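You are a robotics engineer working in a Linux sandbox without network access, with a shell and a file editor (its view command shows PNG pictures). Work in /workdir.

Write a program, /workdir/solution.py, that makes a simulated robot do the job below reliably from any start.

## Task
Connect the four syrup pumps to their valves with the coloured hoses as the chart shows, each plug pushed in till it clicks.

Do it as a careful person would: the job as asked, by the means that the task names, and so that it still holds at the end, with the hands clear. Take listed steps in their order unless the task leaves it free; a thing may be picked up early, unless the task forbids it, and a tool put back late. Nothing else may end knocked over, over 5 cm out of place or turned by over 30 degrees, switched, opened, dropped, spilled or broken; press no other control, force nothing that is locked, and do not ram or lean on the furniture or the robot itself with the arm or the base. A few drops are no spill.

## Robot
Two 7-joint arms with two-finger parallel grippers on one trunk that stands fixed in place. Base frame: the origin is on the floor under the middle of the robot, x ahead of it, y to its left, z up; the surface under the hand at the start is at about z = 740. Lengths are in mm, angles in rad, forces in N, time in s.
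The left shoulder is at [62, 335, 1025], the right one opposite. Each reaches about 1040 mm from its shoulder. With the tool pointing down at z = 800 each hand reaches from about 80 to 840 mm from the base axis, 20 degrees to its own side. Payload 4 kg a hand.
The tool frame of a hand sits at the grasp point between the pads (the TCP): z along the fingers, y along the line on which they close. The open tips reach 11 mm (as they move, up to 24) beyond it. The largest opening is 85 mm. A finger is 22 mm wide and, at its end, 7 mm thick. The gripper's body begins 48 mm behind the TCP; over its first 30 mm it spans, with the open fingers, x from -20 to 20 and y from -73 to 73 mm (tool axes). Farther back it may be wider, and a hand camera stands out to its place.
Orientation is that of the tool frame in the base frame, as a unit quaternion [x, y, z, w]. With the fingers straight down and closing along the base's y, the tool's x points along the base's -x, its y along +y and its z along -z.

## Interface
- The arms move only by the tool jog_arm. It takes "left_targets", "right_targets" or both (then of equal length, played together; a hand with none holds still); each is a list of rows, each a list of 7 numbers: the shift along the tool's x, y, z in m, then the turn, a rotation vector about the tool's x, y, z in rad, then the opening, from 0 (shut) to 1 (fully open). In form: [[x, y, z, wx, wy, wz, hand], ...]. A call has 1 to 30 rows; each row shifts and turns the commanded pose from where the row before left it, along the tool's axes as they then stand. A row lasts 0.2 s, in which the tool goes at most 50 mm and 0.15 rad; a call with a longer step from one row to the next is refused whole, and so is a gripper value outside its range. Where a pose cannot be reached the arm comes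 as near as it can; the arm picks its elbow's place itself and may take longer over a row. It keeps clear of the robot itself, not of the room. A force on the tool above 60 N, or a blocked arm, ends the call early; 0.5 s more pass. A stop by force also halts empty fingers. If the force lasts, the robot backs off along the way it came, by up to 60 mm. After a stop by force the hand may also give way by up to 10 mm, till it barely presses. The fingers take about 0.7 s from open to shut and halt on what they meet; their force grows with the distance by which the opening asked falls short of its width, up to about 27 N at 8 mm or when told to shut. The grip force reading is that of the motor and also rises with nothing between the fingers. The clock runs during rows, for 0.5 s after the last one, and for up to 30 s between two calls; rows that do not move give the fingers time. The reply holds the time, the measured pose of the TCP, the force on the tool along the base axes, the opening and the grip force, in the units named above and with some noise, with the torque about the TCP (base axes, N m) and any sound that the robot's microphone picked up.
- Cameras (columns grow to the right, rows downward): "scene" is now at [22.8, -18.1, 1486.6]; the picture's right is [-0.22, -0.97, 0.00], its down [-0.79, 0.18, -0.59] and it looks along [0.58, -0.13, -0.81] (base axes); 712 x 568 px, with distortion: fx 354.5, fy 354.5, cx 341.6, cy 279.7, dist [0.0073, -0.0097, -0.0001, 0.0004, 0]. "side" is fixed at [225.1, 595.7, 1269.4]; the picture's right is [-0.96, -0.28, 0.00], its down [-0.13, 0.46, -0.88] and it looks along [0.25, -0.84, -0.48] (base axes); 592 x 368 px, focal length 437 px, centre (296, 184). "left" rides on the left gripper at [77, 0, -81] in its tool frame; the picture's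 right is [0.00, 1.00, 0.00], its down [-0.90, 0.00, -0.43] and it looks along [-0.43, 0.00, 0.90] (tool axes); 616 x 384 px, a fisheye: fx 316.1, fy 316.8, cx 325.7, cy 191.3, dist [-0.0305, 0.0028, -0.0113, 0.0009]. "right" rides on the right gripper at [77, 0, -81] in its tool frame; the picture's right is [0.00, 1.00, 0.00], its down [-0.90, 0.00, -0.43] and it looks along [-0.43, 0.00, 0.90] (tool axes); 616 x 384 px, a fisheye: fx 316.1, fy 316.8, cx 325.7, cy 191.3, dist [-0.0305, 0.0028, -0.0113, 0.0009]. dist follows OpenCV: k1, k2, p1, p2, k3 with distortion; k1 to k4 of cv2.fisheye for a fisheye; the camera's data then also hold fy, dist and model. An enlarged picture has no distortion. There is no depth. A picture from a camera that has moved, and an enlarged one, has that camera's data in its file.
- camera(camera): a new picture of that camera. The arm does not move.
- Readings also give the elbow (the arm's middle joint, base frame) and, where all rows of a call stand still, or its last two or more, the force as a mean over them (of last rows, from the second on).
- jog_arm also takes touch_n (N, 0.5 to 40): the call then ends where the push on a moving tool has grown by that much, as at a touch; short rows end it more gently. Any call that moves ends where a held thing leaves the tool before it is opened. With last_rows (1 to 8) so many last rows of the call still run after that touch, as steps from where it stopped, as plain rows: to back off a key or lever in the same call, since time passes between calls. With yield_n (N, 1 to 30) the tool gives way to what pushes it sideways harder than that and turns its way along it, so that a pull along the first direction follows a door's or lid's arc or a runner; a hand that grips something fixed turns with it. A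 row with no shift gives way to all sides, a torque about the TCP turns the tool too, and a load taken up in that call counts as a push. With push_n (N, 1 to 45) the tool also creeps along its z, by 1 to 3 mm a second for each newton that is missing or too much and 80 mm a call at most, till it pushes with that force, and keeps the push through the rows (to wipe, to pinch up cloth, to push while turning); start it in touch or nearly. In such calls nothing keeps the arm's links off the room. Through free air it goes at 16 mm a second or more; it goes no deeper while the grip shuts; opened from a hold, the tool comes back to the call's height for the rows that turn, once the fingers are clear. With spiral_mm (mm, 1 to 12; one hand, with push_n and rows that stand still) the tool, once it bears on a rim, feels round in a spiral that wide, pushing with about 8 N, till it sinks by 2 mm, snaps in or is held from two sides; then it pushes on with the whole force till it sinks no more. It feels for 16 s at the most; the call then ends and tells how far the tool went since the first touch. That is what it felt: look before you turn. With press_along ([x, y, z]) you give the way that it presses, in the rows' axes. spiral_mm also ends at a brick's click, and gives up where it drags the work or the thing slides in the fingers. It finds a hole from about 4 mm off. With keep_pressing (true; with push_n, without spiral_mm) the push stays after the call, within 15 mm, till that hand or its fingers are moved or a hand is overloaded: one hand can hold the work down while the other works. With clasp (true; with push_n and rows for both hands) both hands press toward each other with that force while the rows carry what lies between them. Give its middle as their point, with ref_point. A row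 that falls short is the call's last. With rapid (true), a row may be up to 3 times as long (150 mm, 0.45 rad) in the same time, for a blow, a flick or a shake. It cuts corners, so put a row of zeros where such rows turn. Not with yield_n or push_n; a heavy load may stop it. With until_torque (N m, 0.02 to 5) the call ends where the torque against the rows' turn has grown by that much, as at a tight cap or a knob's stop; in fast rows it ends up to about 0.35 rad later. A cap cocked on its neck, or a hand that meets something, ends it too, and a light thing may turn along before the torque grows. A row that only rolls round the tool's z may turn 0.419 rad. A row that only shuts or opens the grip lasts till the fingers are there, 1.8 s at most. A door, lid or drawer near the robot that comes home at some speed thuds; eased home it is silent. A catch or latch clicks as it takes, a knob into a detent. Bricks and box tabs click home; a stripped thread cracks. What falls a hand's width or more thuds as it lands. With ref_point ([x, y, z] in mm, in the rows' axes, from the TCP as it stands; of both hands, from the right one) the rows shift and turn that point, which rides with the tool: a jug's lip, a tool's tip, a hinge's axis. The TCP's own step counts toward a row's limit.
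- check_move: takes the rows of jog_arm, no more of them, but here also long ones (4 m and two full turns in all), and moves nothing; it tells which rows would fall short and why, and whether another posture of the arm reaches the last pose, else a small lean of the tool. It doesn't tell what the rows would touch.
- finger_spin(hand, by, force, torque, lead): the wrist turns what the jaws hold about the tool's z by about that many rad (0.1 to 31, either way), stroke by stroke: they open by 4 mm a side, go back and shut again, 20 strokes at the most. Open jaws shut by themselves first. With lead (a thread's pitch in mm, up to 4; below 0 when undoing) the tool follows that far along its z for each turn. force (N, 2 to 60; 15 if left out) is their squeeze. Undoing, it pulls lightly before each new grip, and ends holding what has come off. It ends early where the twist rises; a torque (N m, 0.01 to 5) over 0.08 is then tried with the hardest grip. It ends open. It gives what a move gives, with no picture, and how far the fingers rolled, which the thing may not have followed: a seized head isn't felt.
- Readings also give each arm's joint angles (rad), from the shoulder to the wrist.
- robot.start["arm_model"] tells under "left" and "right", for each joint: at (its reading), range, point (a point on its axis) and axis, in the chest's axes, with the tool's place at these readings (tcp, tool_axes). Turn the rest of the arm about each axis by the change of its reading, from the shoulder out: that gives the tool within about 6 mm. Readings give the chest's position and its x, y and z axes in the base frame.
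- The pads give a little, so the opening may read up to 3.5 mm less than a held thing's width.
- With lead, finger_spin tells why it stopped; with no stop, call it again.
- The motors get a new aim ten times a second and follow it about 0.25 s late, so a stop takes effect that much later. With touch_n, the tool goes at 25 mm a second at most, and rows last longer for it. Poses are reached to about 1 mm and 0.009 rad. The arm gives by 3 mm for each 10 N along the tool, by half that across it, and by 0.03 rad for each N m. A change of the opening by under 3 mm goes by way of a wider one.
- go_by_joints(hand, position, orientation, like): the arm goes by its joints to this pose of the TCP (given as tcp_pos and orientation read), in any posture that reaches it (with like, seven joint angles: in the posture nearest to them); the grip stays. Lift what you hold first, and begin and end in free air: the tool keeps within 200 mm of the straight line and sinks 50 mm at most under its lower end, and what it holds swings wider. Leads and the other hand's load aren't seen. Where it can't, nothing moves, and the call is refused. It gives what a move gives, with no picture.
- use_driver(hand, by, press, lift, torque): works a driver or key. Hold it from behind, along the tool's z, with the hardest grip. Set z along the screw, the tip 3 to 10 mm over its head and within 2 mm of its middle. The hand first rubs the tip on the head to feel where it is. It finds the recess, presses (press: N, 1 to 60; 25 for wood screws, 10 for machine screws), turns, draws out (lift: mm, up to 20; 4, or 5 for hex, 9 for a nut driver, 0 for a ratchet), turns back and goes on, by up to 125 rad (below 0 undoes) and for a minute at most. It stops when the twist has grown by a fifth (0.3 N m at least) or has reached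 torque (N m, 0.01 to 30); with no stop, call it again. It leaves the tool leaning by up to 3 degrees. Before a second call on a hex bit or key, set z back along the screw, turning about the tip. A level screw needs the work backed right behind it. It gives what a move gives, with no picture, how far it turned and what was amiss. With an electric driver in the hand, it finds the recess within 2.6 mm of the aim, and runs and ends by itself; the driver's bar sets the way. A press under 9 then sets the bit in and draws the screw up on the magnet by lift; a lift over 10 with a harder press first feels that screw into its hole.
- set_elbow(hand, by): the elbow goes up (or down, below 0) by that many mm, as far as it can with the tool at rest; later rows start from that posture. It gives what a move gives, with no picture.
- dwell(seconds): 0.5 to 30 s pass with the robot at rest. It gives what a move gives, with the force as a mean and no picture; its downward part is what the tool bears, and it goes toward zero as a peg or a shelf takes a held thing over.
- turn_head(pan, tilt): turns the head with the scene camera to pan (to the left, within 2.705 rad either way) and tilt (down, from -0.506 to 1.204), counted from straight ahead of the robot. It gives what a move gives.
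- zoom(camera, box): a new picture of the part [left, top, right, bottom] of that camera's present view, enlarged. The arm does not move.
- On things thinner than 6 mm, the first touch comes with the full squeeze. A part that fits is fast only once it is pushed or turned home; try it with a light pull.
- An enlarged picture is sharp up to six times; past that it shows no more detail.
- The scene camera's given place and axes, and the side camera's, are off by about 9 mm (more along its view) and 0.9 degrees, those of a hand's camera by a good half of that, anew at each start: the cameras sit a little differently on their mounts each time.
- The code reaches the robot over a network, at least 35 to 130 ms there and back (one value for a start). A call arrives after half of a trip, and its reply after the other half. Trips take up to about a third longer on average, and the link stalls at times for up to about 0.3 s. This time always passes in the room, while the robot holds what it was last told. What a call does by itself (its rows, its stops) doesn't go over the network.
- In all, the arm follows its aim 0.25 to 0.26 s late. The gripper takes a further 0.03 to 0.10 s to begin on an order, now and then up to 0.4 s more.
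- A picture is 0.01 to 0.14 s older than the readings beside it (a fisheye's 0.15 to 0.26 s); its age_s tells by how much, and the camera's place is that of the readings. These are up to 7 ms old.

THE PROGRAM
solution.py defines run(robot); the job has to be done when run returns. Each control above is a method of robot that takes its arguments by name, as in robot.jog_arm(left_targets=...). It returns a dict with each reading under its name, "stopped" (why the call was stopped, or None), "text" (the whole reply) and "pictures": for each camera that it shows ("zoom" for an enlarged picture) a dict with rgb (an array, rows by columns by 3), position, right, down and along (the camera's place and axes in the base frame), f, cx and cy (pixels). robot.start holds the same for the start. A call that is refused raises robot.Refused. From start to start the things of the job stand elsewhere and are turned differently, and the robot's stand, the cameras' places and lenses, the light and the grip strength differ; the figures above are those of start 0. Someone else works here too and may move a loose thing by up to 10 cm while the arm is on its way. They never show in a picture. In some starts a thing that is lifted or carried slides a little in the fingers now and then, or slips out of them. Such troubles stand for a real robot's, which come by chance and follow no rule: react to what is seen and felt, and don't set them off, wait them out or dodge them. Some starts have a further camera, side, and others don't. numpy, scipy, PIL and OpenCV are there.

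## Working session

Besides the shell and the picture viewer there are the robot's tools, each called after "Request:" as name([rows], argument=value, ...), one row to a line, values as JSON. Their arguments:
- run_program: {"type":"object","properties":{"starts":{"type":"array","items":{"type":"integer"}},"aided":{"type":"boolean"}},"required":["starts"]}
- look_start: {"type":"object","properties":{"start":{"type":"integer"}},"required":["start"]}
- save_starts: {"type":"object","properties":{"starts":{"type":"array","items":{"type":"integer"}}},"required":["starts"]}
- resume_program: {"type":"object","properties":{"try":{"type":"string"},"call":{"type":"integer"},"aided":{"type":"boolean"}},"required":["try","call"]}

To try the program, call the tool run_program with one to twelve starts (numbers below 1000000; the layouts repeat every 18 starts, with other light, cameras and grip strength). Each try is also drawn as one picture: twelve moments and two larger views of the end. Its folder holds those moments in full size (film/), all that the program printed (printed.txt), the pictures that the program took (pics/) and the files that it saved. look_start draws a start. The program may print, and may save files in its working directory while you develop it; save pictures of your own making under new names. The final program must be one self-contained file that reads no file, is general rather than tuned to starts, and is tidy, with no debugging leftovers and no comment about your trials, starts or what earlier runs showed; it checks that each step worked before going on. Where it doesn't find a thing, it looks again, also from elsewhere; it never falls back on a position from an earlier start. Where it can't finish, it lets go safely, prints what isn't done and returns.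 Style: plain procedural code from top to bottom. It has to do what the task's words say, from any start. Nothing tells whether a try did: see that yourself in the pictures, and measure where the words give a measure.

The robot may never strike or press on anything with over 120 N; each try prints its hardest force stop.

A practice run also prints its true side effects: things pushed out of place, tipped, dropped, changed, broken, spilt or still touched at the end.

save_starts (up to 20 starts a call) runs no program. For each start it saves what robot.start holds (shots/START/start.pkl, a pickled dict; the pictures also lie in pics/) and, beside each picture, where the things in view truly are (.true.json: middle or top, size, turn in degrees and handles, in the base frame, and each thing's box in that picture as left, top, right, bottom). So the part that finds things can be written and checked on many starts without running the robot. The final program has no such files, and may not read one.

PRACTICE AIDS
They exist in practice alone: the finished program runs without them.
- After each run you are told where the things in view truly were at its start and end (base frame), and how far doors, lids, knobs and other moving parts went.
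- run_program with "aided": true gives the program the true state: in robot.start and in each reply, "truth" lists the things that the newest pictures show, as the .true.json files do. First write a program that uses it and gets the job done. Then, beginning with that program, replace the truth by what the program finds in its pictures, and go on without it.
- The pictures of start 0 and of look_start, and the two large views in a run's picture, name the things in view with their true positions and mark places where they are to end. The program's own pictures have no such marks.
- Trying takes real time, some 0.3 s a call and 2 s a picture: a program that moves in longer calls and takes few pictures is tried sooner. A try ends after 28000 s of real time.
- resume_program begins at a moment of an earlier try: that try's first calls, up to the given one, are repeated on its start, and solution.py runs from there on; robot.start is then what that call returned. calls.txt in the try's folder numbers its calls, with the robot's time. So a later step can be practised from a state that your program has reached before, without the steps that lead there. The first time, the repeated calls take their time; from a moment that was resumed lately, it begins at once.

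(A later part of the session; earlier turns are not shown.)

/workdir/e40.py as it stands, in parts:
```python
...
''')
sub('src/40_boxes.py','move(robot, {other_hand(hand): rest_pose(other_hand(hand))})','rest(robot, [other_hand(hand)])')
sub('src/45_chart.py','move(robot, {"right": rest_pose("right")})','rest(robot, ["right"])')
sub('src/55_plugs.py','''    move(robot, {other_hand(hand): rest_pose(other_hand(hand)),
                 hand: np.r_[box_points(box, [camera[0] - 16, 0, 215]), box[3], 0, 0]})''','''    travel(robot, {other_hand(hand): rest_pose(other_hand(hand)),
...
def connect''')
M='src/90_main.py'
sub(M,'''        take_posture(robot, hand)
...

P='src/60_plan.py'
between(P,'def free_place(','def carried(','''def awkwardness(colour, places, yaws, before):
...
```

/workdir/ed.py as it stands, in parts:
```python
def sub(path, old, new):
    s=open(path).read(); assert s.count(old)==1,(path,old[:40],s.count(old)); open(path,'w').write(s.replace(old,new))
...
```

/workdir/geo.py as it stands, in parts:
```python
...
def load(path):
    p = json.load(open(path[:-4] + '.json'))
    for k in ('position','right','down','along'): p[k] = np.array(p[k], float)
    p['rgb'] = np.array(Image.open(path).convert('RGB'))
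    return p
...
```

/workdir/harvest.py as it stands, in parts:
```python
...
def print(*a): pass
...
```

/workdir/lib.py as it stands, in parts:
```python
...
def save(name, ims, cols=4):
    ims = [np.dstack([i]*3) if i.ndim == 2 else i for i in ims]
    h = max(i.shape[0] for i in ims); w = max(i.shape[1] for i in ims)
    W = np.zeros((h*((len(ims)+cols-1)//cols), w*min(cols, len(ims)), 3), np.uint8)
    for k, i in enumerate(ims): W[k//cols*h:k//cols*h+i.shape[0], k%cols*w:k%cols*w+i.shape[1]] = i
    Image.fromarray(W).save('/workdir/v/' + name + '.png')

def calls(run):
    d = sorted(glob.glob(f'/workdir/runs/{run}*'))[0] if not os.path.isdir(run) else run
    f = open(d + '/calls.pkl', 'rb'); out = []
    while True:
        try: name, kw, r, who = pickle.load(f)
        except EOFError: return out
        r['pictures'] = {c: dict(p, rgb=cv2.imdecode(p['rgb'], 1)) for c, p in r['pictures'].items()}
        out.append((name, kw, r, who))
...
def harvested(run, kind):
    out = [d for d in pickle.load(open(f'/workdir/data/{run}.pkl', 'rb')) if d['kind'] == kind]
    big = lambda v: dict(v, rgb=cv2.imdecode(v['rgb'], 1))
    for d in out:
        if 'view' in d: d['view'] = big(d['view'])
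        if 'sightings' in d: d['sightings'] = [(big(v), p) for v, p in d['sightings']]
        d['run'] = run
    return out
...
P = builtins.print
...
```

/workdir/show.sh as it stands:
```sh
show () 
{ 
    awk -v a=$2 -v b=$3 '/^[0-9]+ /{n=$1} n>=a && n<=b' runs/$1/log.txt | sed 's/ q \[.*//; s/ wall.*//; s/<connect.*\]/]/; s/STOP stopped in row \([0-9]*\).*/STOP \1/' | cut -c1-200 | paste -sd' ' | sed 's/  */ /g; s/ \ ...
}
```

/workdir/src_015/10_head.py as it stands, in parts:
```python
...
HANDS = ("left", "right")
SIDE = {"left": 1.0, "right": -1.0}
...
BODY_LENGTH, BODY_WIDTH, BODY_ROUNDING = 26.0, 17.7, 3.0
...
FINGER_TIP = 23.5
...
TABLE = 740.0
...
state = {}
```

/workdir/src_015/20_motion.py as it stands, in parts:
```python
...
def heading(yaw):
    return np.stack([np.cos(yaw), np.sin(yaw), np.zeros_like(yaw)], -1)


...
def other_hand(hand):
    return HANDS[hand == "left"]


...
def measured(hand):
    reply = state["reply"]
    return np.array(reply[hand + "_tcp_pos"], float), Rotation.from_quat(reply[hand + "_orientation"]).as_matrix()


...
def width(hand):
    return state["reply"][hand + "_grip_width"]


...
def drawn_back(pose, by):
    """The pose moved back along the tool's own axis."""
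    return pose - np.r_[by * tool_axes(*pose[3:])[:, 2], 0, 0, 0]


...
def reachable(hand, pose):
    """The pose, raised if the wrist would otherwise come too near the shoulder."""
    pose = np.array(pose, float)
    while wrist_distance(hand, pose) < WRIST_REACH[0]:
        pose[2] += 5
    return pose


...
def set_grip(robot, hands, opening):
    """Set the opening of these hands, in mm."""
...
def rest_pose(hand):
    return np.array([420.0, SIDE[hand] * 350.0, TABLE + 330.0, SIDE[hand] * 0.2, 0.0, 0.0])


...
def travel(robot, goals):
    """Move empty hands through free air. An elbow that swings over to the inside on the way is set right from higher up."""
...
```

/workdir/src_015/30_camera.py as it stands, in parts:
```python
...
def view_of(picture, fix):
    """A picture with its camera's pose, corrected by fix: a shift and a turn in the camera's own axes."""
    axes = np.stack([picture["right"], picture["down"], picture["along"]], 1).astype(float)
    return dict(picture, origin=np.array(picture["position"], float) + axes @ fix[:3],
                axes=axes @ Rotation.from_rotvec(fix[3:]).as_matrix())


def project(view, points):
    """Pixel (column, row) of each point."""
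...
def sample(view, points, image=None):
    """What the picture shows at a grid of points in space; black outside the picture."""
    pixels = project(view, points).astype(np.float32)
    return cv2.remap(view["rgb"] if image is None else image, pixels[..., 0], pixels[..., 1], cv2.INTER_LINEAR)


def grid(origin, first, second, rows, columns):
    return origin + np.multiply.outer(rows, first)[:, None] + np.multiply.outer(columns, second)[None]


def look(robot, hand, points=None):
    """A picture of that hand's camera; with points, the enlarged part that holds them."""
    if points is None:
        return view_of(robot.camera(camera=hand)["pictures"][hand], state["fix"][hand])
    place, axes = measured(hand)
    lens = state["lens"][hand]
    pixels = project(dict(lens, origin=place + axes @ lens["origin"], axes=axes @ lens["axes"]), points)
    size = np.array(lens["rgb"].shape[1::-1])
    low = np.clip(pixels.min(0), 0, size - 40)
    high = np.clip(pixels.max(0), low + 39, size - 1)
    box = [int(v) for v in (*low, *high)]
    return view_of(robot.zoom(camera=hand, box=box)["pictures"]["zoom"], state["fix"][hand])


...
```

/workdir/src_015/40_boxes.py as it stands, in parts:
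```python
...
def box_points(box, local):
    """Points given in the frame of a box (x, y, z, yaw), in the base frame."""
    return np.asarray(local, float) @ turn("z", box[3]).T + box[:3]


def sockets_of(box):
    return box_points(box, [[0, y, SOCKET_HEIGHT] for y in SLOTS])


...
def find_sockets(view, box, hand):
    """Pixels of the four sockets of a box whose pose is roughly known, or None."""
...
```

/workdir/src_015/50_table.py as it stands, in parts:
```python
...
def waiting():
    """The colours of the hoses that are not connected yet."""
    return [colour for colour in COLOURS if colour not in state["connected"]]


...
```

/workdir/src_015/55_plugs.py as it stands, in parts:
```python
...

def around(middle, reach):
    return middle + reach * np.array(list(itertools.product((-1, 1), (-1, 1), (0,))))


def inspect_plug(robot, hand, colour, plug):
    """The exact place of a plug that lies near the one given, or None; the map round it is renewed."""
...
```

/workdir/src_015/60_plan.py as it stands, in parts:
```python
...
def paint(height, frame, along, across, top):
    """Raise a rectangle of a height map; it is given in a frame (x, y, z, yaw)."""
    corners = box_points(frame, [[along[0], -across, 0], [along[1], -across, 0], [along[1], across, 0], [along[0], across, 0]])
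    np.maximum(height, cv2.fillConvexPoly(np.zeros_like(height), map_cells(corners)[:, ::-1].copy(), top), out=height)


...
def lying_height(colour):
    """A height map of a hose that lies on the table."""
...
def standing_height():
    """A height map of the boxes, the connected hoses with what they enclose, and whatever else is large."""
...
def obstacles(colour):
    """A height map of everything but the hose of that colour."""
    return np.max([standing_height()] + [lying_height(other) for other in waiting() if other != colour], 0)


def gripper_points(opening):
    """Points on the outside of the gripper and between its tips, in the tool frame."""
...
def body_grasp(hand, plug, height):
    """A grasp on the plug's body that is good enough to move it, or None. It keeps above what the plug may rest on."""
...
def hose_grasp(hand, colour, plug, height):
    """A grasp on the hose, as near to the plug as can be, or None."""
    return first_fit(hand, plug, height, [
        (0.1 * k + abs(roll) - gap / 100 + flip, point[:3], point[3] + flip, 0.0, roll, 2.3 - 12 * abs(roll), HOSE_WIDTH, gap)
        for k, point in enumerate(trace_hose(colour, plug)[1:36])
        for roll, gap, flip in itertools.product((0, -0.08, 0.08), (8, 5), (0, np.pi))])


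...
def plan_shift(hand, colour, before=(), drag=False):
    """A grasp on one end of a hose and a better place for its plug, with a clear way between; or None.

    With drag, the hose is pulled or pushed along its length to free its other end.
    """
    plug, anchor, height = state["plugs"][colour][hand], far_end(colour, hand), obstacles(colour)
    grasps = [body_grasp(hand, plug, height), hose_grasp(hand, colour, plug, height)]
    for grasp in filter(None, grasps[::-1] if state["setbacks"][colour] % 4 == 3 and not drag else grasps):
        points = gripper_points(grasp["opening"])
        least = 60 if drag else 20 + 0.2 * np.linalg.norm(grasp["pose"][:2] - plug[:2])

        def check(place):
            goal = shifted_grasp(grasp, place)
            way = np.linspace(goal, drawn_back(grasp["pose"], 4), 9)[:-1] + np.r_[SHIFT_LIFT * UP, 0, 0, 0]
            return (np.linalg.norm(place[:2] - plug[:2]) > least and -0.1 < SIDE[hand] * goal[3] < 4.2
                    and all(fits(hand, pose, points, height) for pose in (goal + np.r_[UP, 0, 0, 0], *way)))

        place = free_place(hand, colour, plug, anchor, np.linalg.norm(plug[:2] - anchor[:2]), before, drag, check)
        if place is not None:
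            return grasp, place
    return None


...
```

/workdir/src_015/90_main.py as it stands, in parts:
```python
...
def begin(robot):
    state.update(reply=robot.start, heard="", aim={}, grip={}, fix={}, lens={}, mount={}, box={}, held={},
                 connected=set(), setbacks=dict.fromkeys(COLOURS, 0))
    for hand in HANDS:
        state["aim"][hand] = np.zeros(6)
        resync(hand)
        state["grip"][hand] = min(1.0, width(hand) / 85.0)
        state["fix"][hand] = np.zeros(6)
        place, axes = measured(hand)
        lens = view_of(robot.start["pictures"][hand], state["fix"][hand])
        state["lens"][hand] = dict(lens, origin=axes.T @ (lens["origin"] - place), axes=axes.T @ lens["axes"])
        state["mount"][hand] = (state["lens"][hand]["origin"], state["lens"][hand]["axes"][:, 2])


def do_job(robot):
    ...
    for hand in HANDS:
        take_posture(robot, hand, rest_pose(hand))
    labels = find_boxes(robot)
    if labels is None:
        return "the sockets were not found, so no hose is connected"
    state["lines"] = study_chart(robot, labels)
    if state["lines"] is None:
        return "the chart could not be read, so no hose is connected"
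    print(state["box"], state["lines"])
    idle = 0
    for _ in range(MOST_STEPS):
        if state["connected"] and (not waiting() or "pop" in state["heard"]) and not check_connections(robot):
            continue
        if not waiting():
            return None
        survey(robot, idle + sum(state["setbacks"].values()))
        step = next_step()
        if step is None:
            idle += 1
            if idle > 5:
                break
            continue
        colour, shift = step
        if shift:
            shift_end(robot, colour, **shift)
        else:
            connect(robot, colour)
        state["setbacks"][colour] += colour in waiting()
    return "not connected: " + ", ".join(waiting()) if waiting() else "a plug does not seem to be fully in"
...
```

View /workdir/v/s.png

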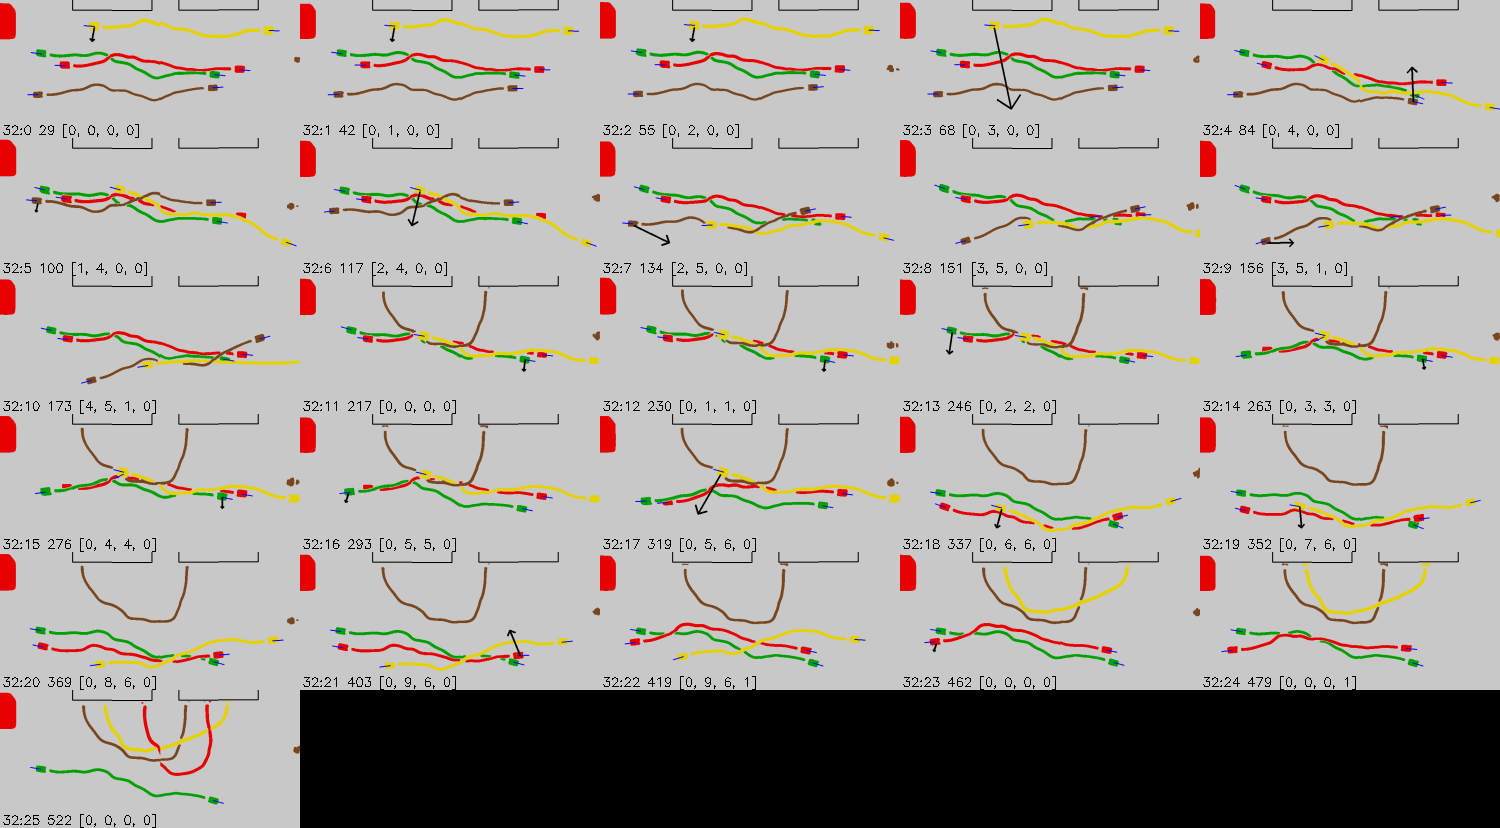

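```bash
cd /workdir; . ./show.sh; show 015_start32 30 40 | cut -c1-200; show 015_start32 218 227 | cut -c1-200
```

```text
30 jog_arm [move<travel<hover<shift_end] 65.4 l [542.9, 17.7, 899.4] ylr 86 9 -0 F [0.1, 0.0, 0.4] w 85.6 g 0.1 65.4 r [419.8, -350.1, 1069.4] ylr -11 -0 -0 F [0.4, 0.0, 0.1] w 85.4 g 0.0
31 zoom [look<inspect_plug<hover<shift_end] {'camera': 'left', 'box': [242, 45, 399, 186]} >> shift left yellow [538.3 16.9 746.8 1.5] [499.7 24.3 746.8 1.6] {'before': ()}
32 jog_arm [move<travel<take<shift_end] 67.6 l [506.6, 15.1, 900.0] ylr 88 -0 -11 F [0.2, 0.2, 0.7] w 24.3 g 0.1
33 jog_arm [move<take<shift_end<do_job] 69.2 l [521.8, 14.5, 821.5] ylr 88 0 -11 F [0.3, -1.4, -0.5] w 24.3 g 0.1
34 zoom [look<inspect_plug<take<shift_end] {'camera': 'left', 'box': [221, 103, 429, 281]}
35 jog_arm [move<take<shift_end<do_job] 71.0 l [527.2, 12.1, 793.7] ylr 88 -0 -11 F [0.3, -0.1, 0.1] w 24.3 g 0.0
36 jog_arm [move<take<shift_end<do_job] {'touch_n': 4} 73.2 l [531.4, 13.1, 778.4] ylr 88 -0 -12 F [-0.1, 0.0, -0.2] w 24.3 g 0.0 STOP 8 >> take left yellow 10.4 [533.2 12.7 768.1 1.5 0. -0.2]
37 jog_arm [let_go<shift_end<do_job] 74.3 l [530.5, 13.5, 778.5] ylr 88 -0 -12 F [-0.2, -0.1, 0.3] w 24.3 g 0.1
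38 jog_arm [move<let_go<shift_end<do_job] 75.7 l [524.5, 11.8, 808.4] ylr 88 -0 -12 F [-0.8, -0.6, -0.2] w 24.3 g 0.0
39 jog_arm [move<let_go<shift_end<do_job] 77.2 l [500.2, 14.4, 927.6] ylr 88 -0 -12 F [-0.1, -1.0, 0.8] w 24.3 g 0.2
40 jog_arm [move<travel<survey<do_job] 80.6 l [460.5, 61.3, 1118.6] ylr 2 -0 -0 F [0.3, -0.2, 0.2] w 24.3 g 0.0 80.6 r [459.7, -439.4, 1117.9] ylr -4 0 0 F [0.2, 0.3, 0.6] w 85.4 g 0.0
218 jog_arm [move<travel<hover<shift_end] 421.3 l [420.4, 351.4, 1069.8] ylr 11 0 0 F [0.7, 0.2, -0.3] w 27.8 g 0.1 421.3 r [375.0, -360.7, 901.5] ylr -100 9 -0 F [-0.7, 0.0, -0.2] w 28.0 g 0.1
219 zoom [look<inspect_plug<hover<shift_end] {'camera': 'right', 'box': [240, 38, 404, 190]} >> shift right green [ 374.6 -361.6 746.8 -1.8] [ 343.3 -357.5 746.8 -1.8] {'before': ()}
220 jog_arm [move<travel<take<shift_end] 423.6 r [374.6, -357.8, 906.9] ylr -100 -0 -0 F [-0.2, 0.1, 0.0] w 30.1 g 0.1
221 jog_arm [move<take<shift_end<do_job] 425.1 r [375.4, -357.6, 826.0] ylr -100 -0 -0 F [0.3, -0.1, -0.2] w 30.1 g 0.1
222 zoom [look<inspect_plug<take<shift_end] {'camera': 'right', 'box': [209, 88, 422, 282]}
223 jog_arm [move<take<shift_end<do_job] 427.2 r [374.6, -357.8, 797.5] ylr -100 -0 -0 F [0.1, -0.1, -0.5] w 30.1 g 0.0
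224 jog_arm [move<take<shift_end<do_job] {'touch_n': 4} 429.5 r [375.5, -357.9, 779.1] ylr -101 0 0 F [0.9, -0.4, 2.9] w 30.1 g 0.2 STOP 9 >> take right green 7.8 [ 375.1 -358.3 771.3 -1.8 0. 0. ]
225 jog_arm [let_go<shift_end<do_job] 430.7 r [375.5, -357.9, 779.1] ylr -101 0 0 F [-0.3, 0.9, 2.6] w 30.1 g 0.6
226 jog_arm [move<let_go<shift_end<do_job] 432.2 r [375.9, -359.1, 808.9] ylr -101 0 -0 F [0.5, -0.3, 0.6] w 30.1 g 0.1
227 jog_arm [move<let_go<shift_end<do_job] 433.8 r [374.2, -358.1, 931.0] ylr -101 0 0 F [0.2, 0.0, 0.5] w 30.1 g 0.1
```

```bash
cd /workdir; cat > t39.py <<'E'
import re,glob,sys,numpy as np
np.set_printoptions(precision=1,suppress=True,linewidth=170)
for f in sorted(glob.glob(sys.argv[1]+'/log.txt')):
    A={'left':[],'right':[]}; L={'left':[],'right':[]}; sp={'left':0,'right':0}; h=None
    for l in open(f):
        m=re.match(r'>> held (\w+) tipped (\S+) slid (\S+) aside (\S+)',l)
        if m: A[m[1]].append([float(x) for x in m.groups()[1:]])
        m=re.match(r'>> line up (\w+) \[(.*)\] (\S+)',l)
        if m: L[m[1]].append([float(x) for x in m[2].split()][1:]+[float(m[3])]); h=m[1]
        if 'spiral_mm' in l and not l.startswith(' '): sp[h]+=1
    print(f[5:-8].ljust(12),*[f"| {h[0]} held {np.median(A[h],0)} sd {np.std(A[h],0)[2]:.1f} sock {np.median(L[h],0)} sp {sp[h]}" for h in A])
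E
python3 t39.py 'runs/01[345]_*'
```

```text
013_start2   | l held [ 0.  -0.2 -0.1] sd 0.3 sock [-0.3 -0.2 -0.3] sp 0 | r held [-0.2  0.3  0.8] sd 0.3 sock [ 0.6 -0.3  0.1] sp 0
013_start3   | l held [-0.3  0.3 -0.1] sd 0.3 sock [-0.2  0.4 -0.2] sp 0 | r held [ 0.3 -0.4  0.6] sd 0.3 sock [ 0.2 -0.5 -0.5] sp 9
013_start6   | l held [ 0.9 -0.4 -1.5] sd 0.3 sock [-0.3 -0.6  1. ] sp 0 | r held [-0.1 -0.8 -0.3] sd 0.3 sock [ 0.2 -0.6  0.3] sp 12
013_start9   | l held [ 1.1  0.  -2. ] sd 0.2 sock [-0.2  0.2  1.7] sp 1 | r held [-0.6 -1.1 -1.3] sd 0.2 sock [-0.2 -0.5  1.2] sp 11
014_start12  | l held [ 0.5 -0.2  0.1] sd 0.2 sock [-0.2  0.  -0.2] sp 0 | r held [ 0.1 -0.1  1.1] sd 0.3 sock [ 0.4 -1.  -0.7] sp 0
014_start13  | l held [0.4 1.1 0.4] sd 0.3 sock [ 0.2  0.8 -0.6] sp 0 | r held [-0.1 -0.2 -0.2] sd 0.3 sock [-0.7 -0.2 -0.2] sp 0
014_start14  | l held [ 0.7  0.2 -2.7] sd 0.2 sock [ 0.1 -0.3  2.8] sp 0 | r held [0.1 0.1 0.8] sd 0.3 sock [ 0.1 -0.2 -0.9] sp 1
014_start15  | l held [ 0.4 -0.2  0.7] sd 0.3 sock [ 0.1 -0.2 -0.9] sp 0 | r held [-0.4  0.3  2.4] sd 0.3 sock [ 0.6  0.1 -1.9] sp 1
014_start16  | l held [ 0.8  0.2 -0.1] sd 0.2 sock [0.1 0.6 0.2] sp 0 | r held [ 0.  -0.3  0.7] sd 0.2 sock [ 0.7 -0.9 -0.2] sp 0
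014_start17  | l held [-0.3 -0.3 -0.2] sd 0.4 sock [ 0.2 -0.5  0. ] sp 3 | r held [0.2 1.3 1.6] sd 0.3 sock [-0.4  0.2 -1.8] sp 1
014_start22  | l held [ 0.3  0.2 -0.9] sd 0.4 sock [0.  0.2 0.8] sp 0 | r held [-0.2 -0.1  1.4] sd 0.2 sock [ 0.2 -0.7 -0.9] sp 0
014_start23  | l held [-0.1 -0.2  0.3] sd 0.2 sock [ 0.2 -0.2 -0.4] sp 0 | r held [ 0.1 -0.2  1.9] sd 0.2 sock [ 0.9 -1.2 -1.1] sp 0
014_start24  | l held [ 0.5 -0.1  0.1] sd 0.3 sock [-0.2  0.  -0.5] sp 0 | r held [ 0.  -0.6  1.7] sd 0.3 sock [ 0.8 -0.6 -1.1] sp 0
014_start25  | l held [ 0.3 -0.1  0.9] sd 0.3 sock [ 0.3 -0.1 -0.9] sp 0 | r held [0.3 0.1 0.7] sd 0.3 sock [0.6 0.1 0.1] sp 2
014_start26  | l held [ 0.9 -0.2  1.7] sd 0.3 sock [ 1.3 -0.  -0.5] sp 0 | r held [-0.3  0.  -0.5] sd 0.2 sock [-0.3 -0.8  0.1] sp 1
014_start27  | l held [ 0.4  0.2 -0.9] sd 0.2 sock [-0.6 -0.2  0.4] sp 2 | r held [-0.2 -0.2  2.7] sd 0.2 sock [ 1.1 -1.1 -1.5] sp 1
015_start12  | l held [ 0.6 -0.3  1.9] sd 0.2 sock [ 0.3  0.8 -1.6] sp 0 | r held [ 0.2  0.3 -1.1] sd 0.1 sock [-0.6 -0.2  0.5] sp 0
015_start18  | l held [ 0.  -0.5  1.1] sd 0.2 sock [ 0.  -0.9 -1.2] sp 1 | r held [0.2 0.2 0.8] sd 0.3 sock [-0.4 -0.3 -1.4] sp 0
015_start21  | l held [ 0.2  0.2 -0.8] sd 0.2 sock [0.3 0.6 1. ] sp 0 | r held [-0.1 -0.1  2. ] sd 0.2 sock [ 0.6 -0.8 -1.4] sp 0
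015_start23  | l held [ 0.1 -0.3 -0.5] sd 0.3 sock [-0.5 -0.4 -0.2] sp 0 | r held [ 0.6 -0.2  0.5] sd 0.2 sock [-0.1 -0.6 -0.8] sp 0
015_start25  | l held [0.1 0.  0. ] sd 0.1 sock [-0.4  0.9 -0.3] sp 0 | r held [-0.1  0.2  0.9] sd 0.1 sock [ 0.2  0.2 -0.7] sp 1
015_start31  | l held [ 0.3 -0.3  0.9] sd 0.2 sock [-0.6 -0.1 -1.4] sp 0 | r held [0.1 0.1 1. ] sd 0.1 sock [-0.2 -0.9 -1.1] sp 1
015_start32  | l held [ 0.6 -0.9  3.7] sd 0.2 sock [ 0.8 -0.4 -3. ] sp 4 | r held [ 0.4 -0.2  0.2] sd 0.2 sock [ 0.8 -0.3  0.6] sp 1
015_start33  | l held [ 0.6 -0.6 -0.6] sd 0.2 sock [-0.2 -0.2  0.2] sp 2 | r held [0.1 0.9 1.4] sd 0.2 sock [-0.5  0.2 -1.8] sp 0
015_start41  | l held [ 0.4 -0.5  0.6] sd 0.3 sock [ 0.3 -0.9 -0.6] sp 3 | r held [ 0.4 -0.1  0.5] sd 0.2 sock [ 0.2 -0.6 -0.3] sp 0
015_start42  | l held [0.2 0.  1.6] sd 0.3 sock [ 0.5 -0.3 -1.2] sp 3 | r held [0.  0.1 1.1] sd 0.2 sock [ 1.1 -0.2  0.1] sp 1
015_start43  | l held [ 0.3 -0.1  1.8] sd 0.2 sock [ 0.3  0.3 -1.6] sp 0 | r held [ 0.  -0.1  1.3] sd 0.2 sock [ 0.2 -0.3 -1.1] sp 3
015_start45  | l held [ 0.9 -0.3  0.4] sd 0.3 sock [1.  0.2 0.6] sp 0 | r held [0.2 0.2 1.1] sd 0.1 sock [ 0.3 -0.1 -0.9] sp 0
```

```bash
cd /workdir; cat > t40.py <<'E'
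from lib import *
ims=[]
for run in sys.argv[1:]:
    cs=calls(run)
    for h in HANDS:
        ims.append(cs[0][2]['pictures'][h]['rgb'][150:,130:520])
    n=[k for k,c in enumerate(cs) if c[3].startswith('look<inspect_plug<take')][0]
    ims.append(cv2.resize(cs[n][2]['pictures']['zoom']['rgb'],(290,234),interpolation=cv2.INTER_AREA))
save('s',ims,3)
E
python3 t40.py 015_start32 015_start21 014_start14
```

```text
(no output)
```

View /workdir/v/s.png

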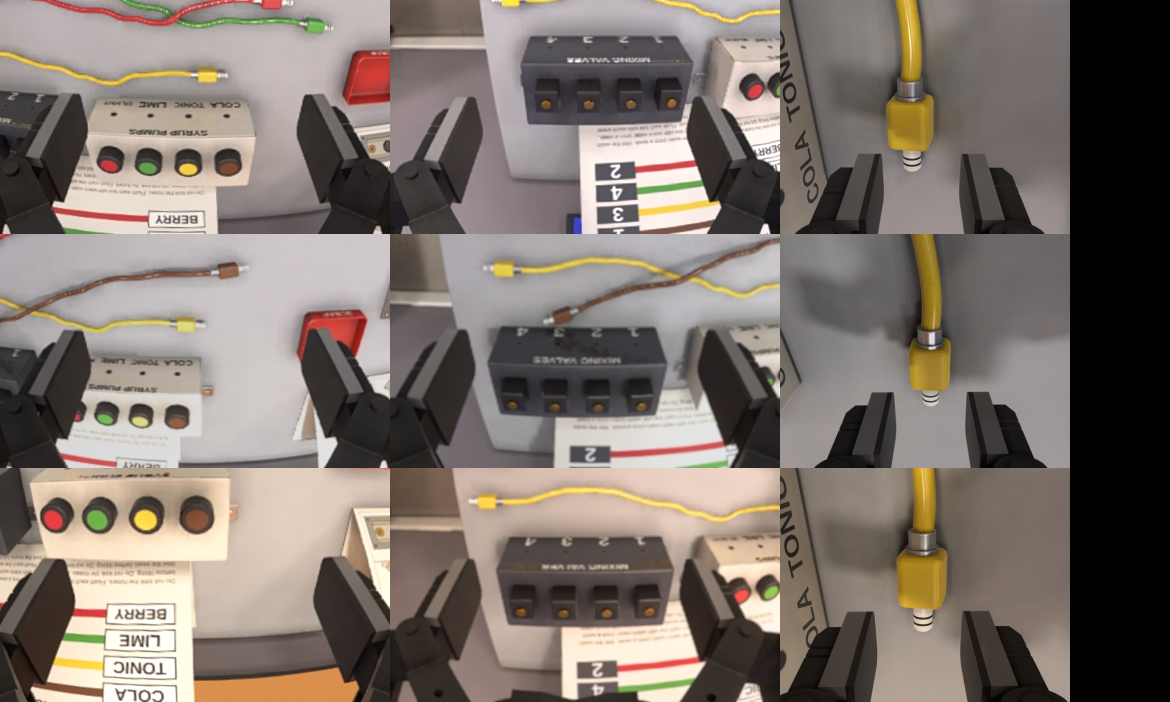

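```bash
cd /workdir; cat harvest.py; ls data | tr '\n' ' '
```

```text
import sys, copy, builtins, glob, pickle
run_name = sys.argv[1]
exec(open('lib.py').read().replace('/workdir/src/', '/workdir/%s/' % sys.argv[2]))
cs = calls(run_name); rp = Replay(cs, len(cs) - 1); out = []
def small(view): return dict(view, rgb=cv2.imencode('.png', view['rgb'])[1])
def snap(): return copy.deepcopy({k: v for k, v in state.items() if k not in ('reply', 'lens')})
_fn = find_nose
def find_nose(view, ring, axes):
    hand = cs[rp.n][1]['camera']
    out.append(dict(kind='held', n=rp.n, hand=hand, ring=ring, axes=axes, view=small(view), tool=measured(hand), who=cs[rp.n][3], width=width(hand), held=copy.deepcopy(state['held'][hand])))
    return _fn(view, ring, axes)
_ns = next_step
def next_step():
    out.append(dict(kind='plan', n=rp.n, state=snap())); return _ns()
_gs = gaps_at_sockets
def gaps_at_sockets(robot, hand):
    r = _gs(robot, hand)
    out.append(dict(kind='gaps', n=rp.n, hand=hand, view=small(view_of(cs[rp.n][2]['pictures']['zoom'], state['fix'][hand])), state=snap(), result=r)); return r
_fp = fit_plug
def fit_plug(view, colour, plug):
    r = _fp(view, colour, plug)
    out.append(dict(kind='lying', n=rp.n, view=small(view), colour=colour, plug=plug, result=r, who=cs[rp.n][3])); return r
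def print(*a): pass
try: run(rp)
except (Stop, AssertionError) as e: builtins.print(run_name, 'stopped', e)
pickle.dump(out, open(f'data/{run_name}.pkl', 'wb'))
012_start0.pkl 012_start1.pkl 012_start10.pkl 012_start11.pkl 012_start2.pkl 012_start3.pkl 012_start4.pkl 012_start5.pkl 012_start6.pkl 012_start7.pkl 012_start8.pkl 012_start9.pkl 013_start2.pkl 013_start3.pkl 013_start6.pkl 013_start9.pkl 014_start12.pkl 014_start13.pkl 014_start14.pkl 014_start15.pkl 014_start17.pkl 014_start23.pkl 014_start25.pkl 014_start26.pkl 014_start27.pkl 015_start18.pkl 015_start32.pkl 015_start41.pkl held.pkl lying.pkl noses.pkl 
```

```bash
cd /workdir; nproc; for s in 12 21 23 25 31 33 42 43 45; do python3 harvest.py 015_start$s src_015 & done; wait
cat > t41.py <<'E'
from lib import *
import re
def finger_offset(view, hand):
    place, axes = measured(hand)
    across = np.arange(-25, 25, 0.1)
    strip = sample(view, grid(place + (FINGER_TIP - 3) * axes[:, 2], axes[:, 0], axes[:, 1], np.arange(-9, 8.0), across))
    shade = np.log(strip.max(2) + 12.0)
    edge = np.median(np.roll(shade, -6, 1) - np.roll(shade, 6, 1), 0)
    shifts, gaps = np.meshgrid(np.arange(-6, 6, 0.1), width(hand) / 2 + np.arange(-1.5, 1.6, 0.1))
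    score = np.minimum(np.interp(shifts - gaps, across, edge), -np.interp(shifts + gaps, across, edge))
    return shifts.flat[score.argmax()], gaps.flat[score.argmax()]-width(hand)/2, score.max()
def one(run):
    f=open(f'runs/{run}/calls.pkl','rb'); cs=[]
    while True:
        try: cs.append(pickle.load(f))
        except EOFError: break
    R={h:[] for h in HANDS}; A={h:[] for h in HANDS}
    for d in harvested(run,'lying'):
        if '<take' in d['who']:
            h=cs[d['n']][1]['camera']; state['reply']=cs[d['n']-1][2]; R[h].append(finger_offset(d['view'],h))
    for l in open(f'runs/{run}/log.txt'):
        m=re.match(r'>> held (\w+) .* aside (\S+)',l)
        if m: A[m[1]].append(float(m[2]))
    return run+''.join(f" | aside {np.median(A[h]):4.1f} fing {np.median(R[h],0)} range {np.ptp(R[h],0)[0]:.1f} min {np.min(R[h],0)[2]:.2f}" for h in HANDS)
from multiprocessing import Pool
for o in Pool(8).map(one,[os.path.basename(f)[:-4] for f in sorted(glob.glob('data/01[45]_*.pkl'))]): P(o)
E
python3 t41.py
```

```text
2
014_start12 | aside  0.1 fing [ 0.6  -0.5   0.76] range 0.6 min 0.30 | aside  1.1 fing [ 0.75 -0.4   0.66] range 0.9 min 0.64
014_start13 | aside  0.4 fing [-0.   -0.25  0.87] range 0.6 min 0.76 | aside -0.2 fing [-0.45 -0.4   0.69] range 2.0 min 0.36
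014_start14 | aside -2.7 fing [-2.3  -0.1   0.77] range 0.5 min 0.66 | aside  0.8 fing [ 0.9  -0.3   0.59] range 0.9 min 0.47
014_start15 | aside  0.7 fing [ 0.85 -0.25  0.82] range 0.3 min 0.79 | aside  2.4 fing [ 2.4 -0.4  0.6] range 0.8 min 0.21
014_start17 | aside -0.2 fing [-0.4  -0.5   0.87] range 0.9 min 0.57 | aside  1.6 fing [ 2.   -0.1   0.59] range 0.3 min 0.50
014_start23 | aside  0.3 fing [-0.1  -0.2   0.82] range 0.5 min 0.69 | aside  1.9 fing [ 2.   -0.4   0.59] range 1.0 min 0.18
014_start25 | aside  0.9 fing [ 0.3  -0.45  0.78] range 0.8 min 0.69 | aside  0.7 fing [ 1.15 -0.2   0.68] range 0.8 min 0.21
014_start26 | aside  1.7 fing [ 1.   -0.3   0.86] range 0.6 min 0.41 | aside -0.5 fing [-0.8  -0.8   0.48] range 0.4 min 0.19
014_start27 | aside -0.9 fing [-0.45 -0.3   0.87] range 0.7 min 0.87 | aside  2.7 fing [ 2.5  -0.5   0.55] range 1.0 min 0.30
015_start12 | aside  1.9 fing [ 2.45 -0.65  0.76] range 0.5 min 0.27 | aside -1.1 fing [-1.55 -0.25  0.67] range 0.6 min 0.63
015_start18 | aside  1.1 fing [ 1.2  -0.4   0.82] range 1.5 min 0.11 | aside  0.8 fing [ 0.6  -0.5   0.62] range 1.9 min 0.21
015_start21 | aside -0.8 fing [-0.55 -0.45  0.8 ] range 0.1 min 0.79 | aside  2.0 fing [ 1.8  -0.5   0.63] range 0.5 min 0.56
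015_start23 | aside -0.5 fing [-0.3  -0.2   0.83] range 0.4 min 0.82 | aside  0.5 fing [ 0.4  -0.3   0.57] range 0.6 min 0.23
015_start25 | aside  0.0 fing [-0.9  -0.5   0.79] range 0.4 min 0.68 | aside  0.9 fing [ 1.2  -0.1   0.63] range 0.6 min 0.60
015_start31 | aside  0.9 fing [ 1.25 -0.5   0.81] range 0.5 min 0.77 | aside  1.0 fing [ 1.   -0.2   0.61] range 0.9 min 0.37
015_start32 | aside  3.7 fing [ 4.15 -0.8   0.67] range 1.0 min 0.40 | aside  0.2 fing [ 0.3  -0.5   0.66] range 0.8 min 0.27
015_start33 | aside -0.6 fing [-0.7  -0.4   0.79] range 0.7 min 0.52 | aside  1.4 fing [1.4  0.25 0.7 ] range 0.5 min 0.61
015_start41 | aside  0.6 fing [ 0.7  -0.9   0.83] range 0.7 min 0.78 | aside  0.5 fing [ 0.3  -0.5   0.58] range 0.9 min 0.25
015_start42 | aside  1.6 fing [ 1.15 -0.45  0.84] range 0.7 min 0.82 | aside  1.1 fing [ 1.   -0.1   0.59] range 0.4 min 0.42
015_start43 | aside  1.8 fing [ 2.1  -0.2   0.77] range 0.3 min 0.75 | aside  1.3 fing [ 1.3  -0.4   0.63] range 0.9 min 0.57
015_start45 | aside  0.4 fing [ 0.05 -0.2   0.78] range 0.7 min 0.71 | aside  1.1 fing [ 1.45 -0.5   0.57] range 0.2 min 0.33
```

```bash
cd /workdir; cat > t42.py <<'E'
from lib import *
import lib,re
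from t41f import finger_offset
def one(run):
    f=open(f'runs/{run}/calls.pkl','rb'); cs=[]
    while True:
        try: cs.append(pickle.load(f))
        except EOFError: break
    def pic(n): p=cs[n][2]['pictures']['zoom']; return dict(p,rgb=cv2.imdecode(p['rgb'],1))
    st=harvested(run,'plan')[0]['state']; out=[]
    for h in HANDS:
        box=st['box'][h]; S=[]
        for n,c in enumerate(cs):
            if c[3].startswith('look<measure_box') and c[1]['camera']==h:
                v=view_of(pic(n),np.zeros(6)); px_=find_sockets(v,box,h)
                if px_ is not None: S.append((v,px_))
        F=[]
        for n,c in enumerate(cs):
            if c[3].startswith('look<inspect_plug<take') and c[1]['camera']==h and len(F)<3:
                state['reply']=cs[n-1][2]; v=view_of(pic(n),st['fix'][h]); o=finger_offset(v,h); p,a=measured(h)
                F.append((o[2],dict(v,rgb=None),p+a@[0,0,20.5],project(v,p+a@[0,o[0],20.5])))
        out.append(dict(run=run,hand=h,box=box,fix=st['fix'][h],S=[(dict(v,rgb=None),p) for v,p in S],F=max(F,key=lambda x:x[0])[1:]))
    return out
from multiprocessing import Pool
R=sum(Pool(2).map(one,[os.path.basename(f)[:-4] for f in sorted(glob.glob('data/01[45]_*.pkl'))]),[])
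pickle.dump(R,open('data/calib.pkl','wb'))
E
sed -n '1,/^def one/p' t41.py | head -n -1 > t41f.py; python3 t42.py
cat > t43.py <<'E'
from lib import *
R=pickle.load(open('data/calib.pkl','rb'))
def fit(d,wf,wz=0.5,ws=0.15,pr=(4,4,8),pa=0.01):
    def misses(g):
        gaps=[]
        for picture,pixels in d['S']:
            view=view_of(picture,g[4:]); reach=np.linalg.norm(sockets_of(g)-view['origin'],axis=1)[:,None]
            gaps.append((project(view,sockets_of(g))-pixels)*reach/view['f'])
        return np.ravel(gaps)
    def fing(g):
        v,p,px_=d['F']; view=view_of(v,g[4:]); return (px_-project(view,p))[0]*125/view['f']
    r=least_squares(lambda g:np.r_[misses(g)/ws,fing(g)*wf,(g[2]-TABLE)/wz,g[4:7]/pr,g[7:]/pa],np.r_[d['box'],np.zeros(6)],x_scale=[1,1,1,.01,1,1,1,.01,.01,.01],loss='soft_l1')
    g=r.x; ty=-37.5 if d['hand']=='left' else -342.5
    return [(g[0]-590+25)%50-25,(g[1]-ty+25)%50-25,g[2]-740,np.degrees(g[3]),fing(g),np.abs(misses(g)).max()]
for kw in (dict(wf=0),dict(wf=10),dict(wf=30),dict(wf=30,wz=0.1),dict(wf=10,ws=0.3,wz=0.1),dict(wf=10,ws=0.5,wz=0.1)):
    E=np.array([fit(d,**kw) for d in R]); P(kw,'mean',E.mean(0),'sd',E.std(0),'max',np.abs(E).max(0))
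E
python3 t43.py
```

```text
{'wf': 0} mean [-0.01  0.72  0.13 -0.    0.64  0.45] sd [0.62 1.1  1.24 0.32 1.21 0.24] max [1.5  2.92 3.82 0.7  3.97 1.09]
{'wf': 10} mean [-0.    0.35  0.1  -0.1   0.17  0.56] sd [0.51 0.68 1.01 0.35 0.34 0.28] max [1.12 1.68 2.82 1.02 1.6  1.75]
{'wf': 30} mean [-0.03  0.21  0.07 -0.12  0.    0.63] sd [0.52 0.65 1.02 0.36 0.01 0.32] max [1.11 1.63 2.73 1.1  0.02 1.92]
{'wf': 30, 'wz': 0.1} mean [-0.06  0.21  0.01 -0.14  0.    0.66] sd [0.54 0.65 0.11 0.38 0.01 0.3 ] max [1.08 1.64 0.37 1.11 0.02 1.65]
{'wf': 10, 'ws': 0.3, 'wz': 0.1} mean [-0.05  0.22  0.   -0.13  0.02  0.6 ] sd [0.54 0.63 0.02 0.35 0.03 0.28] max [1.09 1.65 0.05 1.1  0.11 1.59]
{'wf': 10, 'ws': 0.5, 'wz': 0.1} mean [-0.06  0.22  0.   -0.11  0.01  0.57] sd [0.55 0.63 0.01 0.31 0.01 0.26] max [1.16 1.63 0.03 1.01 0.04 1.54]
```

```bash
cd /workdir; cat > t44.py <<'E'
from lib import *
R=pickle.load(open('data/calib.pkl','rb'))
for d in R[:44:3]:
    ty=-37.5 if d['hand']=='left' else -342.5
    b=d['box'].copy(); b[0]-=(b[0]-590+25)%50-25; b[1]-=(b[1]-ty+25)%50-25; b[2]=740; b[3]=0
    def misses(g):
        gaps=[]
        for picture,pixels in d['S']:
            view=view_of(picture,g[:6]); view['f']=view['f']*(1+g[6]); view['fy']=view['f']; reach=np.linalg.norm(sockets_of(b)-view['origin'],axis=1)[:,None]
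            gaps.append((project(view,sockets_of(b))-pixels)*reach/view['f'])
        return np.ravel(gaps)
    r=least_squares(lambda g:np.r_[misses(g)/0.15,g[:3]/5,g[3:6]/0.01,g[6]/0.02],np.zeros(7),x_scale=[1,1,1,.01,.01,.01,.01])
    m=misses(r.x).reshape(-1,4,2)
    P(d['run'],d['hand'][0],(r.x*[1,1,1,1e3,1e3,1e3,100]).round(1),'mean',m.mean(1).ravel().round(1),'spread',np.abs(m-m.mean(1,keepdims=True)).max().round(2))
E
python3 t44.py
```

```text
014_start12 l [ 3.6 -0.7 -2.8 -3.2  3.5  2.5  0.4] mean [ 0.2  0.2 -0.3 -0.2 -0.   0.1  0.1 -0. ] spread 0.18
014_start13 r [-7.4  2.   6.3  8.9  8.7  1.6 -0.1] mean [-0.  -0.   0.1  0.2  0.1  0.  -0.2 -0.2] spread 0.21
014_start15 l [ 5.1  3.   3.4 -1.7  0.3  3.7 -0.9] mean [ 0.2  0.1  0.2 -0.2 -0.   0.1 -0.3  0.1] spread 0.31
014_start17 r [ 0.5 -0.4  6.8  4.1  3.8 -0.8 -1.4] mean [ 0.5 -0.5 -0.4  0.7  0.1 -0.2 -0.2  0. ] spread 0.25
014_start25 l [-4.7 -0.4 -1.5  0.3  2.7 -5.8  0.3] mean [-0.4  0.2  0.3 -0.2 -0.1  0.   0.2 -0. ] spread 0.12
014_start26 r [ -2.7   0.8   5.1 -19.6   9.6  -0.6  -0.2] mean [-0.   0.1  0.2  0.1  0.1  0.1 -0.3 -0.4] spread 0.26
015_start12 l [ 4.7  1.2 -3.4  3.4 -0.5  3.8  0.5] mean [ 0.3  0.4 -0.1 -0.6  0.   0.1 -0.2  0.1] spread 0.27
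015_start18 r [-4.8  4.1 -4.9 -7.8  1.8 -3.8 -0.3] mean [-0.2 -0.2  0.2  0.6  0.  -0.  -0.  -0.3] spread 0.34
015_start23 l [ 2.4 -2.7 -3.4  9.7 -3.   0.3 -1.2] mean [-0.   0.   0.6  0.1  0.  -0.  -0.6 -0. ] spread 0.25
015_start25 r [ 1.4  3.2 15.5  0.7 10.5  0.9  0.3] mean [-0.2 -0.2 -0.  -0.   0.2  0.2] spread 0.22
015_start32 l [ 3.1  1.   0.2 -6.4 -4.3 -1.8 -0.5] mean [ 0.2  0.9  0.1 -0.9 -0.1  0.3 -0.3 -0.3] spread 0.42
015_start33 r [-2.5 -6.4  2.  -7.4 -5.4 -5.5 -0.1] mean [ 0.6 -0.7 -0.2  0.3  0.1 -0.1 -0.5  0.5] spread 0.26
015_start42 l [ 0.1  2.   1.6 -5.5 -3.6 -6.3  0. ] mean [-0.1  0.3  0.3 -0.4 -0.   0.1 -0.1 -0. ] spread 0.22
015_start43 r [ 0.3 -3.5  4.1 -6.6  4.9  0.8  0.4] mean [-0.3 -0.   0.3  0.4  0.1  0.1 -0.2 -0.5] spread 0.23
```

```bash
cd /workdir; cat > e41.py <<'E'
from ed import *
B='src/40_boxes.py'
s=open(B).read()
s+='''

def finger_offset(robot, hand):
    """How far to the side of the tool's axis the camera sees the middle between the fingertips, or None."""
    place, axes = measured(hand)
    across = np.arange(-25, 25, 0.1)
    points = grid(place + (FINGER_TIP - 3) * axes[:, 2], axes[:, 0], axes[:, 1], np.arange(-9, 8.0), across)
    shade = np.log(sample(look(robot, hand, around(points.mean((0, 1)), 30)), points).max(2) + 12.0)
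    edge = np.median(np.roll(shade, -6, 1) - np.roll(shade, 6, 1), 0)
    offsets, gaps = np.meshgrid(np.arange(-6, 6, 0.1), width(hand) / 2 + np.arange(-1.5, 1.6, 0.1))
    score = np.minimum(np.interp(offsets - gaps, across, edge), -np.interp(offsets + gaps, across, edge))
    print("fingers", hand, offsets.flat[score.argmax()].round(1), score.max().round(2))
    return offsets.flat[score.argmax()] if score.max() > 0.4 else None


def centre_cameras(robot):
    """Correct each camera's sideways place, and with it that of its box, on the fingers as they show against the table."""
    set_grip(robot, HANDS, 24)
    for hand, box in state["box"].items():
        for ahead in (-200, -240, -160):
            travel(robot, {hand: reachable(hand, [*box_points(box, [ahead, SIDE[hand] * 40, 150]), SIDE[hand] * 0.2, 0, 0]),
                           other_hand(hand): rest_pose(other_hand(hand))})
            offset = finger_offset(robot, hand)
            if offset is not None:
                state["fix"][hand][0] -= offset
                box[:3] -= offset * heading(box[3] + np.pi / 2)
                break
'''
open(B,'w').write(s)
A='''def around(middle, reach):
    return middle + reach * np.array(list(itertools.product((-1, 1), (-1, 1), (0,))))


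'''
sub('src/55_plugs.py',A,'')
sub('src/30_camera.py','def look(robot',A+'def look(robot')
sub('src/90_main.py','''    print(state["box"], state["lines"])
''','''    centre_cameras(robot)
    print(state["box"], state["lines"])
''')
sub('src/90_main.py','''connected=set(), setbacks''','''connected=set(), failed=[], setbacks''')
sub('src/90_main.py','''            idle += 1
''','''            idle += 1
            state["failed"].clear()
''')
P='src/60_plan.py'
sub(P,'''    """A height map of everything but the hose of that colour."""
    return np.max([standing_height()] + [lying_height(other) for other in waiting() if other != colour], 0)''','''    """A height map of everything but the hose of that colour, with the spots where a grasp on it has just failed."""
    height = np.max([standing_height()] + [lying_height(other) for other in waiting() if other != colour], 0)
    for grasp in state["failed"]:
        if grasp["colour"] == colour:
            paint(height, drawn_back(grasp["pose"], -FINGER_TIP)[:4], (-8, 8), grasp["opening"] / 2 + 4, BODY_WIDTH)
    return height''')
sub(P,'''    grasps = [body_grasp(hand, plug, height), hose_grasp(hand, colour, plug, height)]
    for grasp in filter(None, grasps[::-1] if state["setbacks"][colour] % 4 == 3 and not drag else grasps):
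        points = gripper_points(grasp["opening"])
        least = 60 if drag else 20 + 0.2 * np.linalg.norm(grasp["pose"][:2] - plug[:2])
''','''    for grasp in filter(None, (body_grasp(hand, plug, height), hose_grasp(hand, colour, plug, height))):
        points = gripper_points(grasp["opening"])
        least = 60 if drag else 20 + 0.15 * np.linalg.norm(grasp["pose"][:2] - plug[:2])
        most = np.inf if grasp["size"] == BODY_WIDTH else 120
''')
sub(P,'np.linalg.norm(place[:2] - plug[:2]) > least and','least < np.linalg.norm(place[:2] - plug[:2]) < most and')
E
python3 e41.py; sed -n '/^def take(/,/^def let_go/p' src/70_handle.py | head -5; grep -n "take(" src/*.py
```

```text
def take(robot, hand, grasp, colour=None):
    """Go down on a planned grasp and shut the fingers. True if they hold what they should.

    With its colour given, a lying plug gets a last look on the way down.
    """
src/70_handle.py:26:def take(robot, hand, grasp, colour=None):
src/70_handle.py:84:    if take(robot, hand, grasp, colour if by_body else None) and move(robot, {hand: drawn_back(state["aim"][hand], SHIFT_LIFT)}, step=10):
src/70_handle.py:258:        if not take(robot, hand, grasps[hand], colour) or inspect_held(robot, hand, lying=True) is None:
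src/70_handle.py:278:        if not take(robot, hand, dict(pose=pose, plug=plug, size=BODY_WIDTH, opening=BODY_WIDTH + 12)):
```

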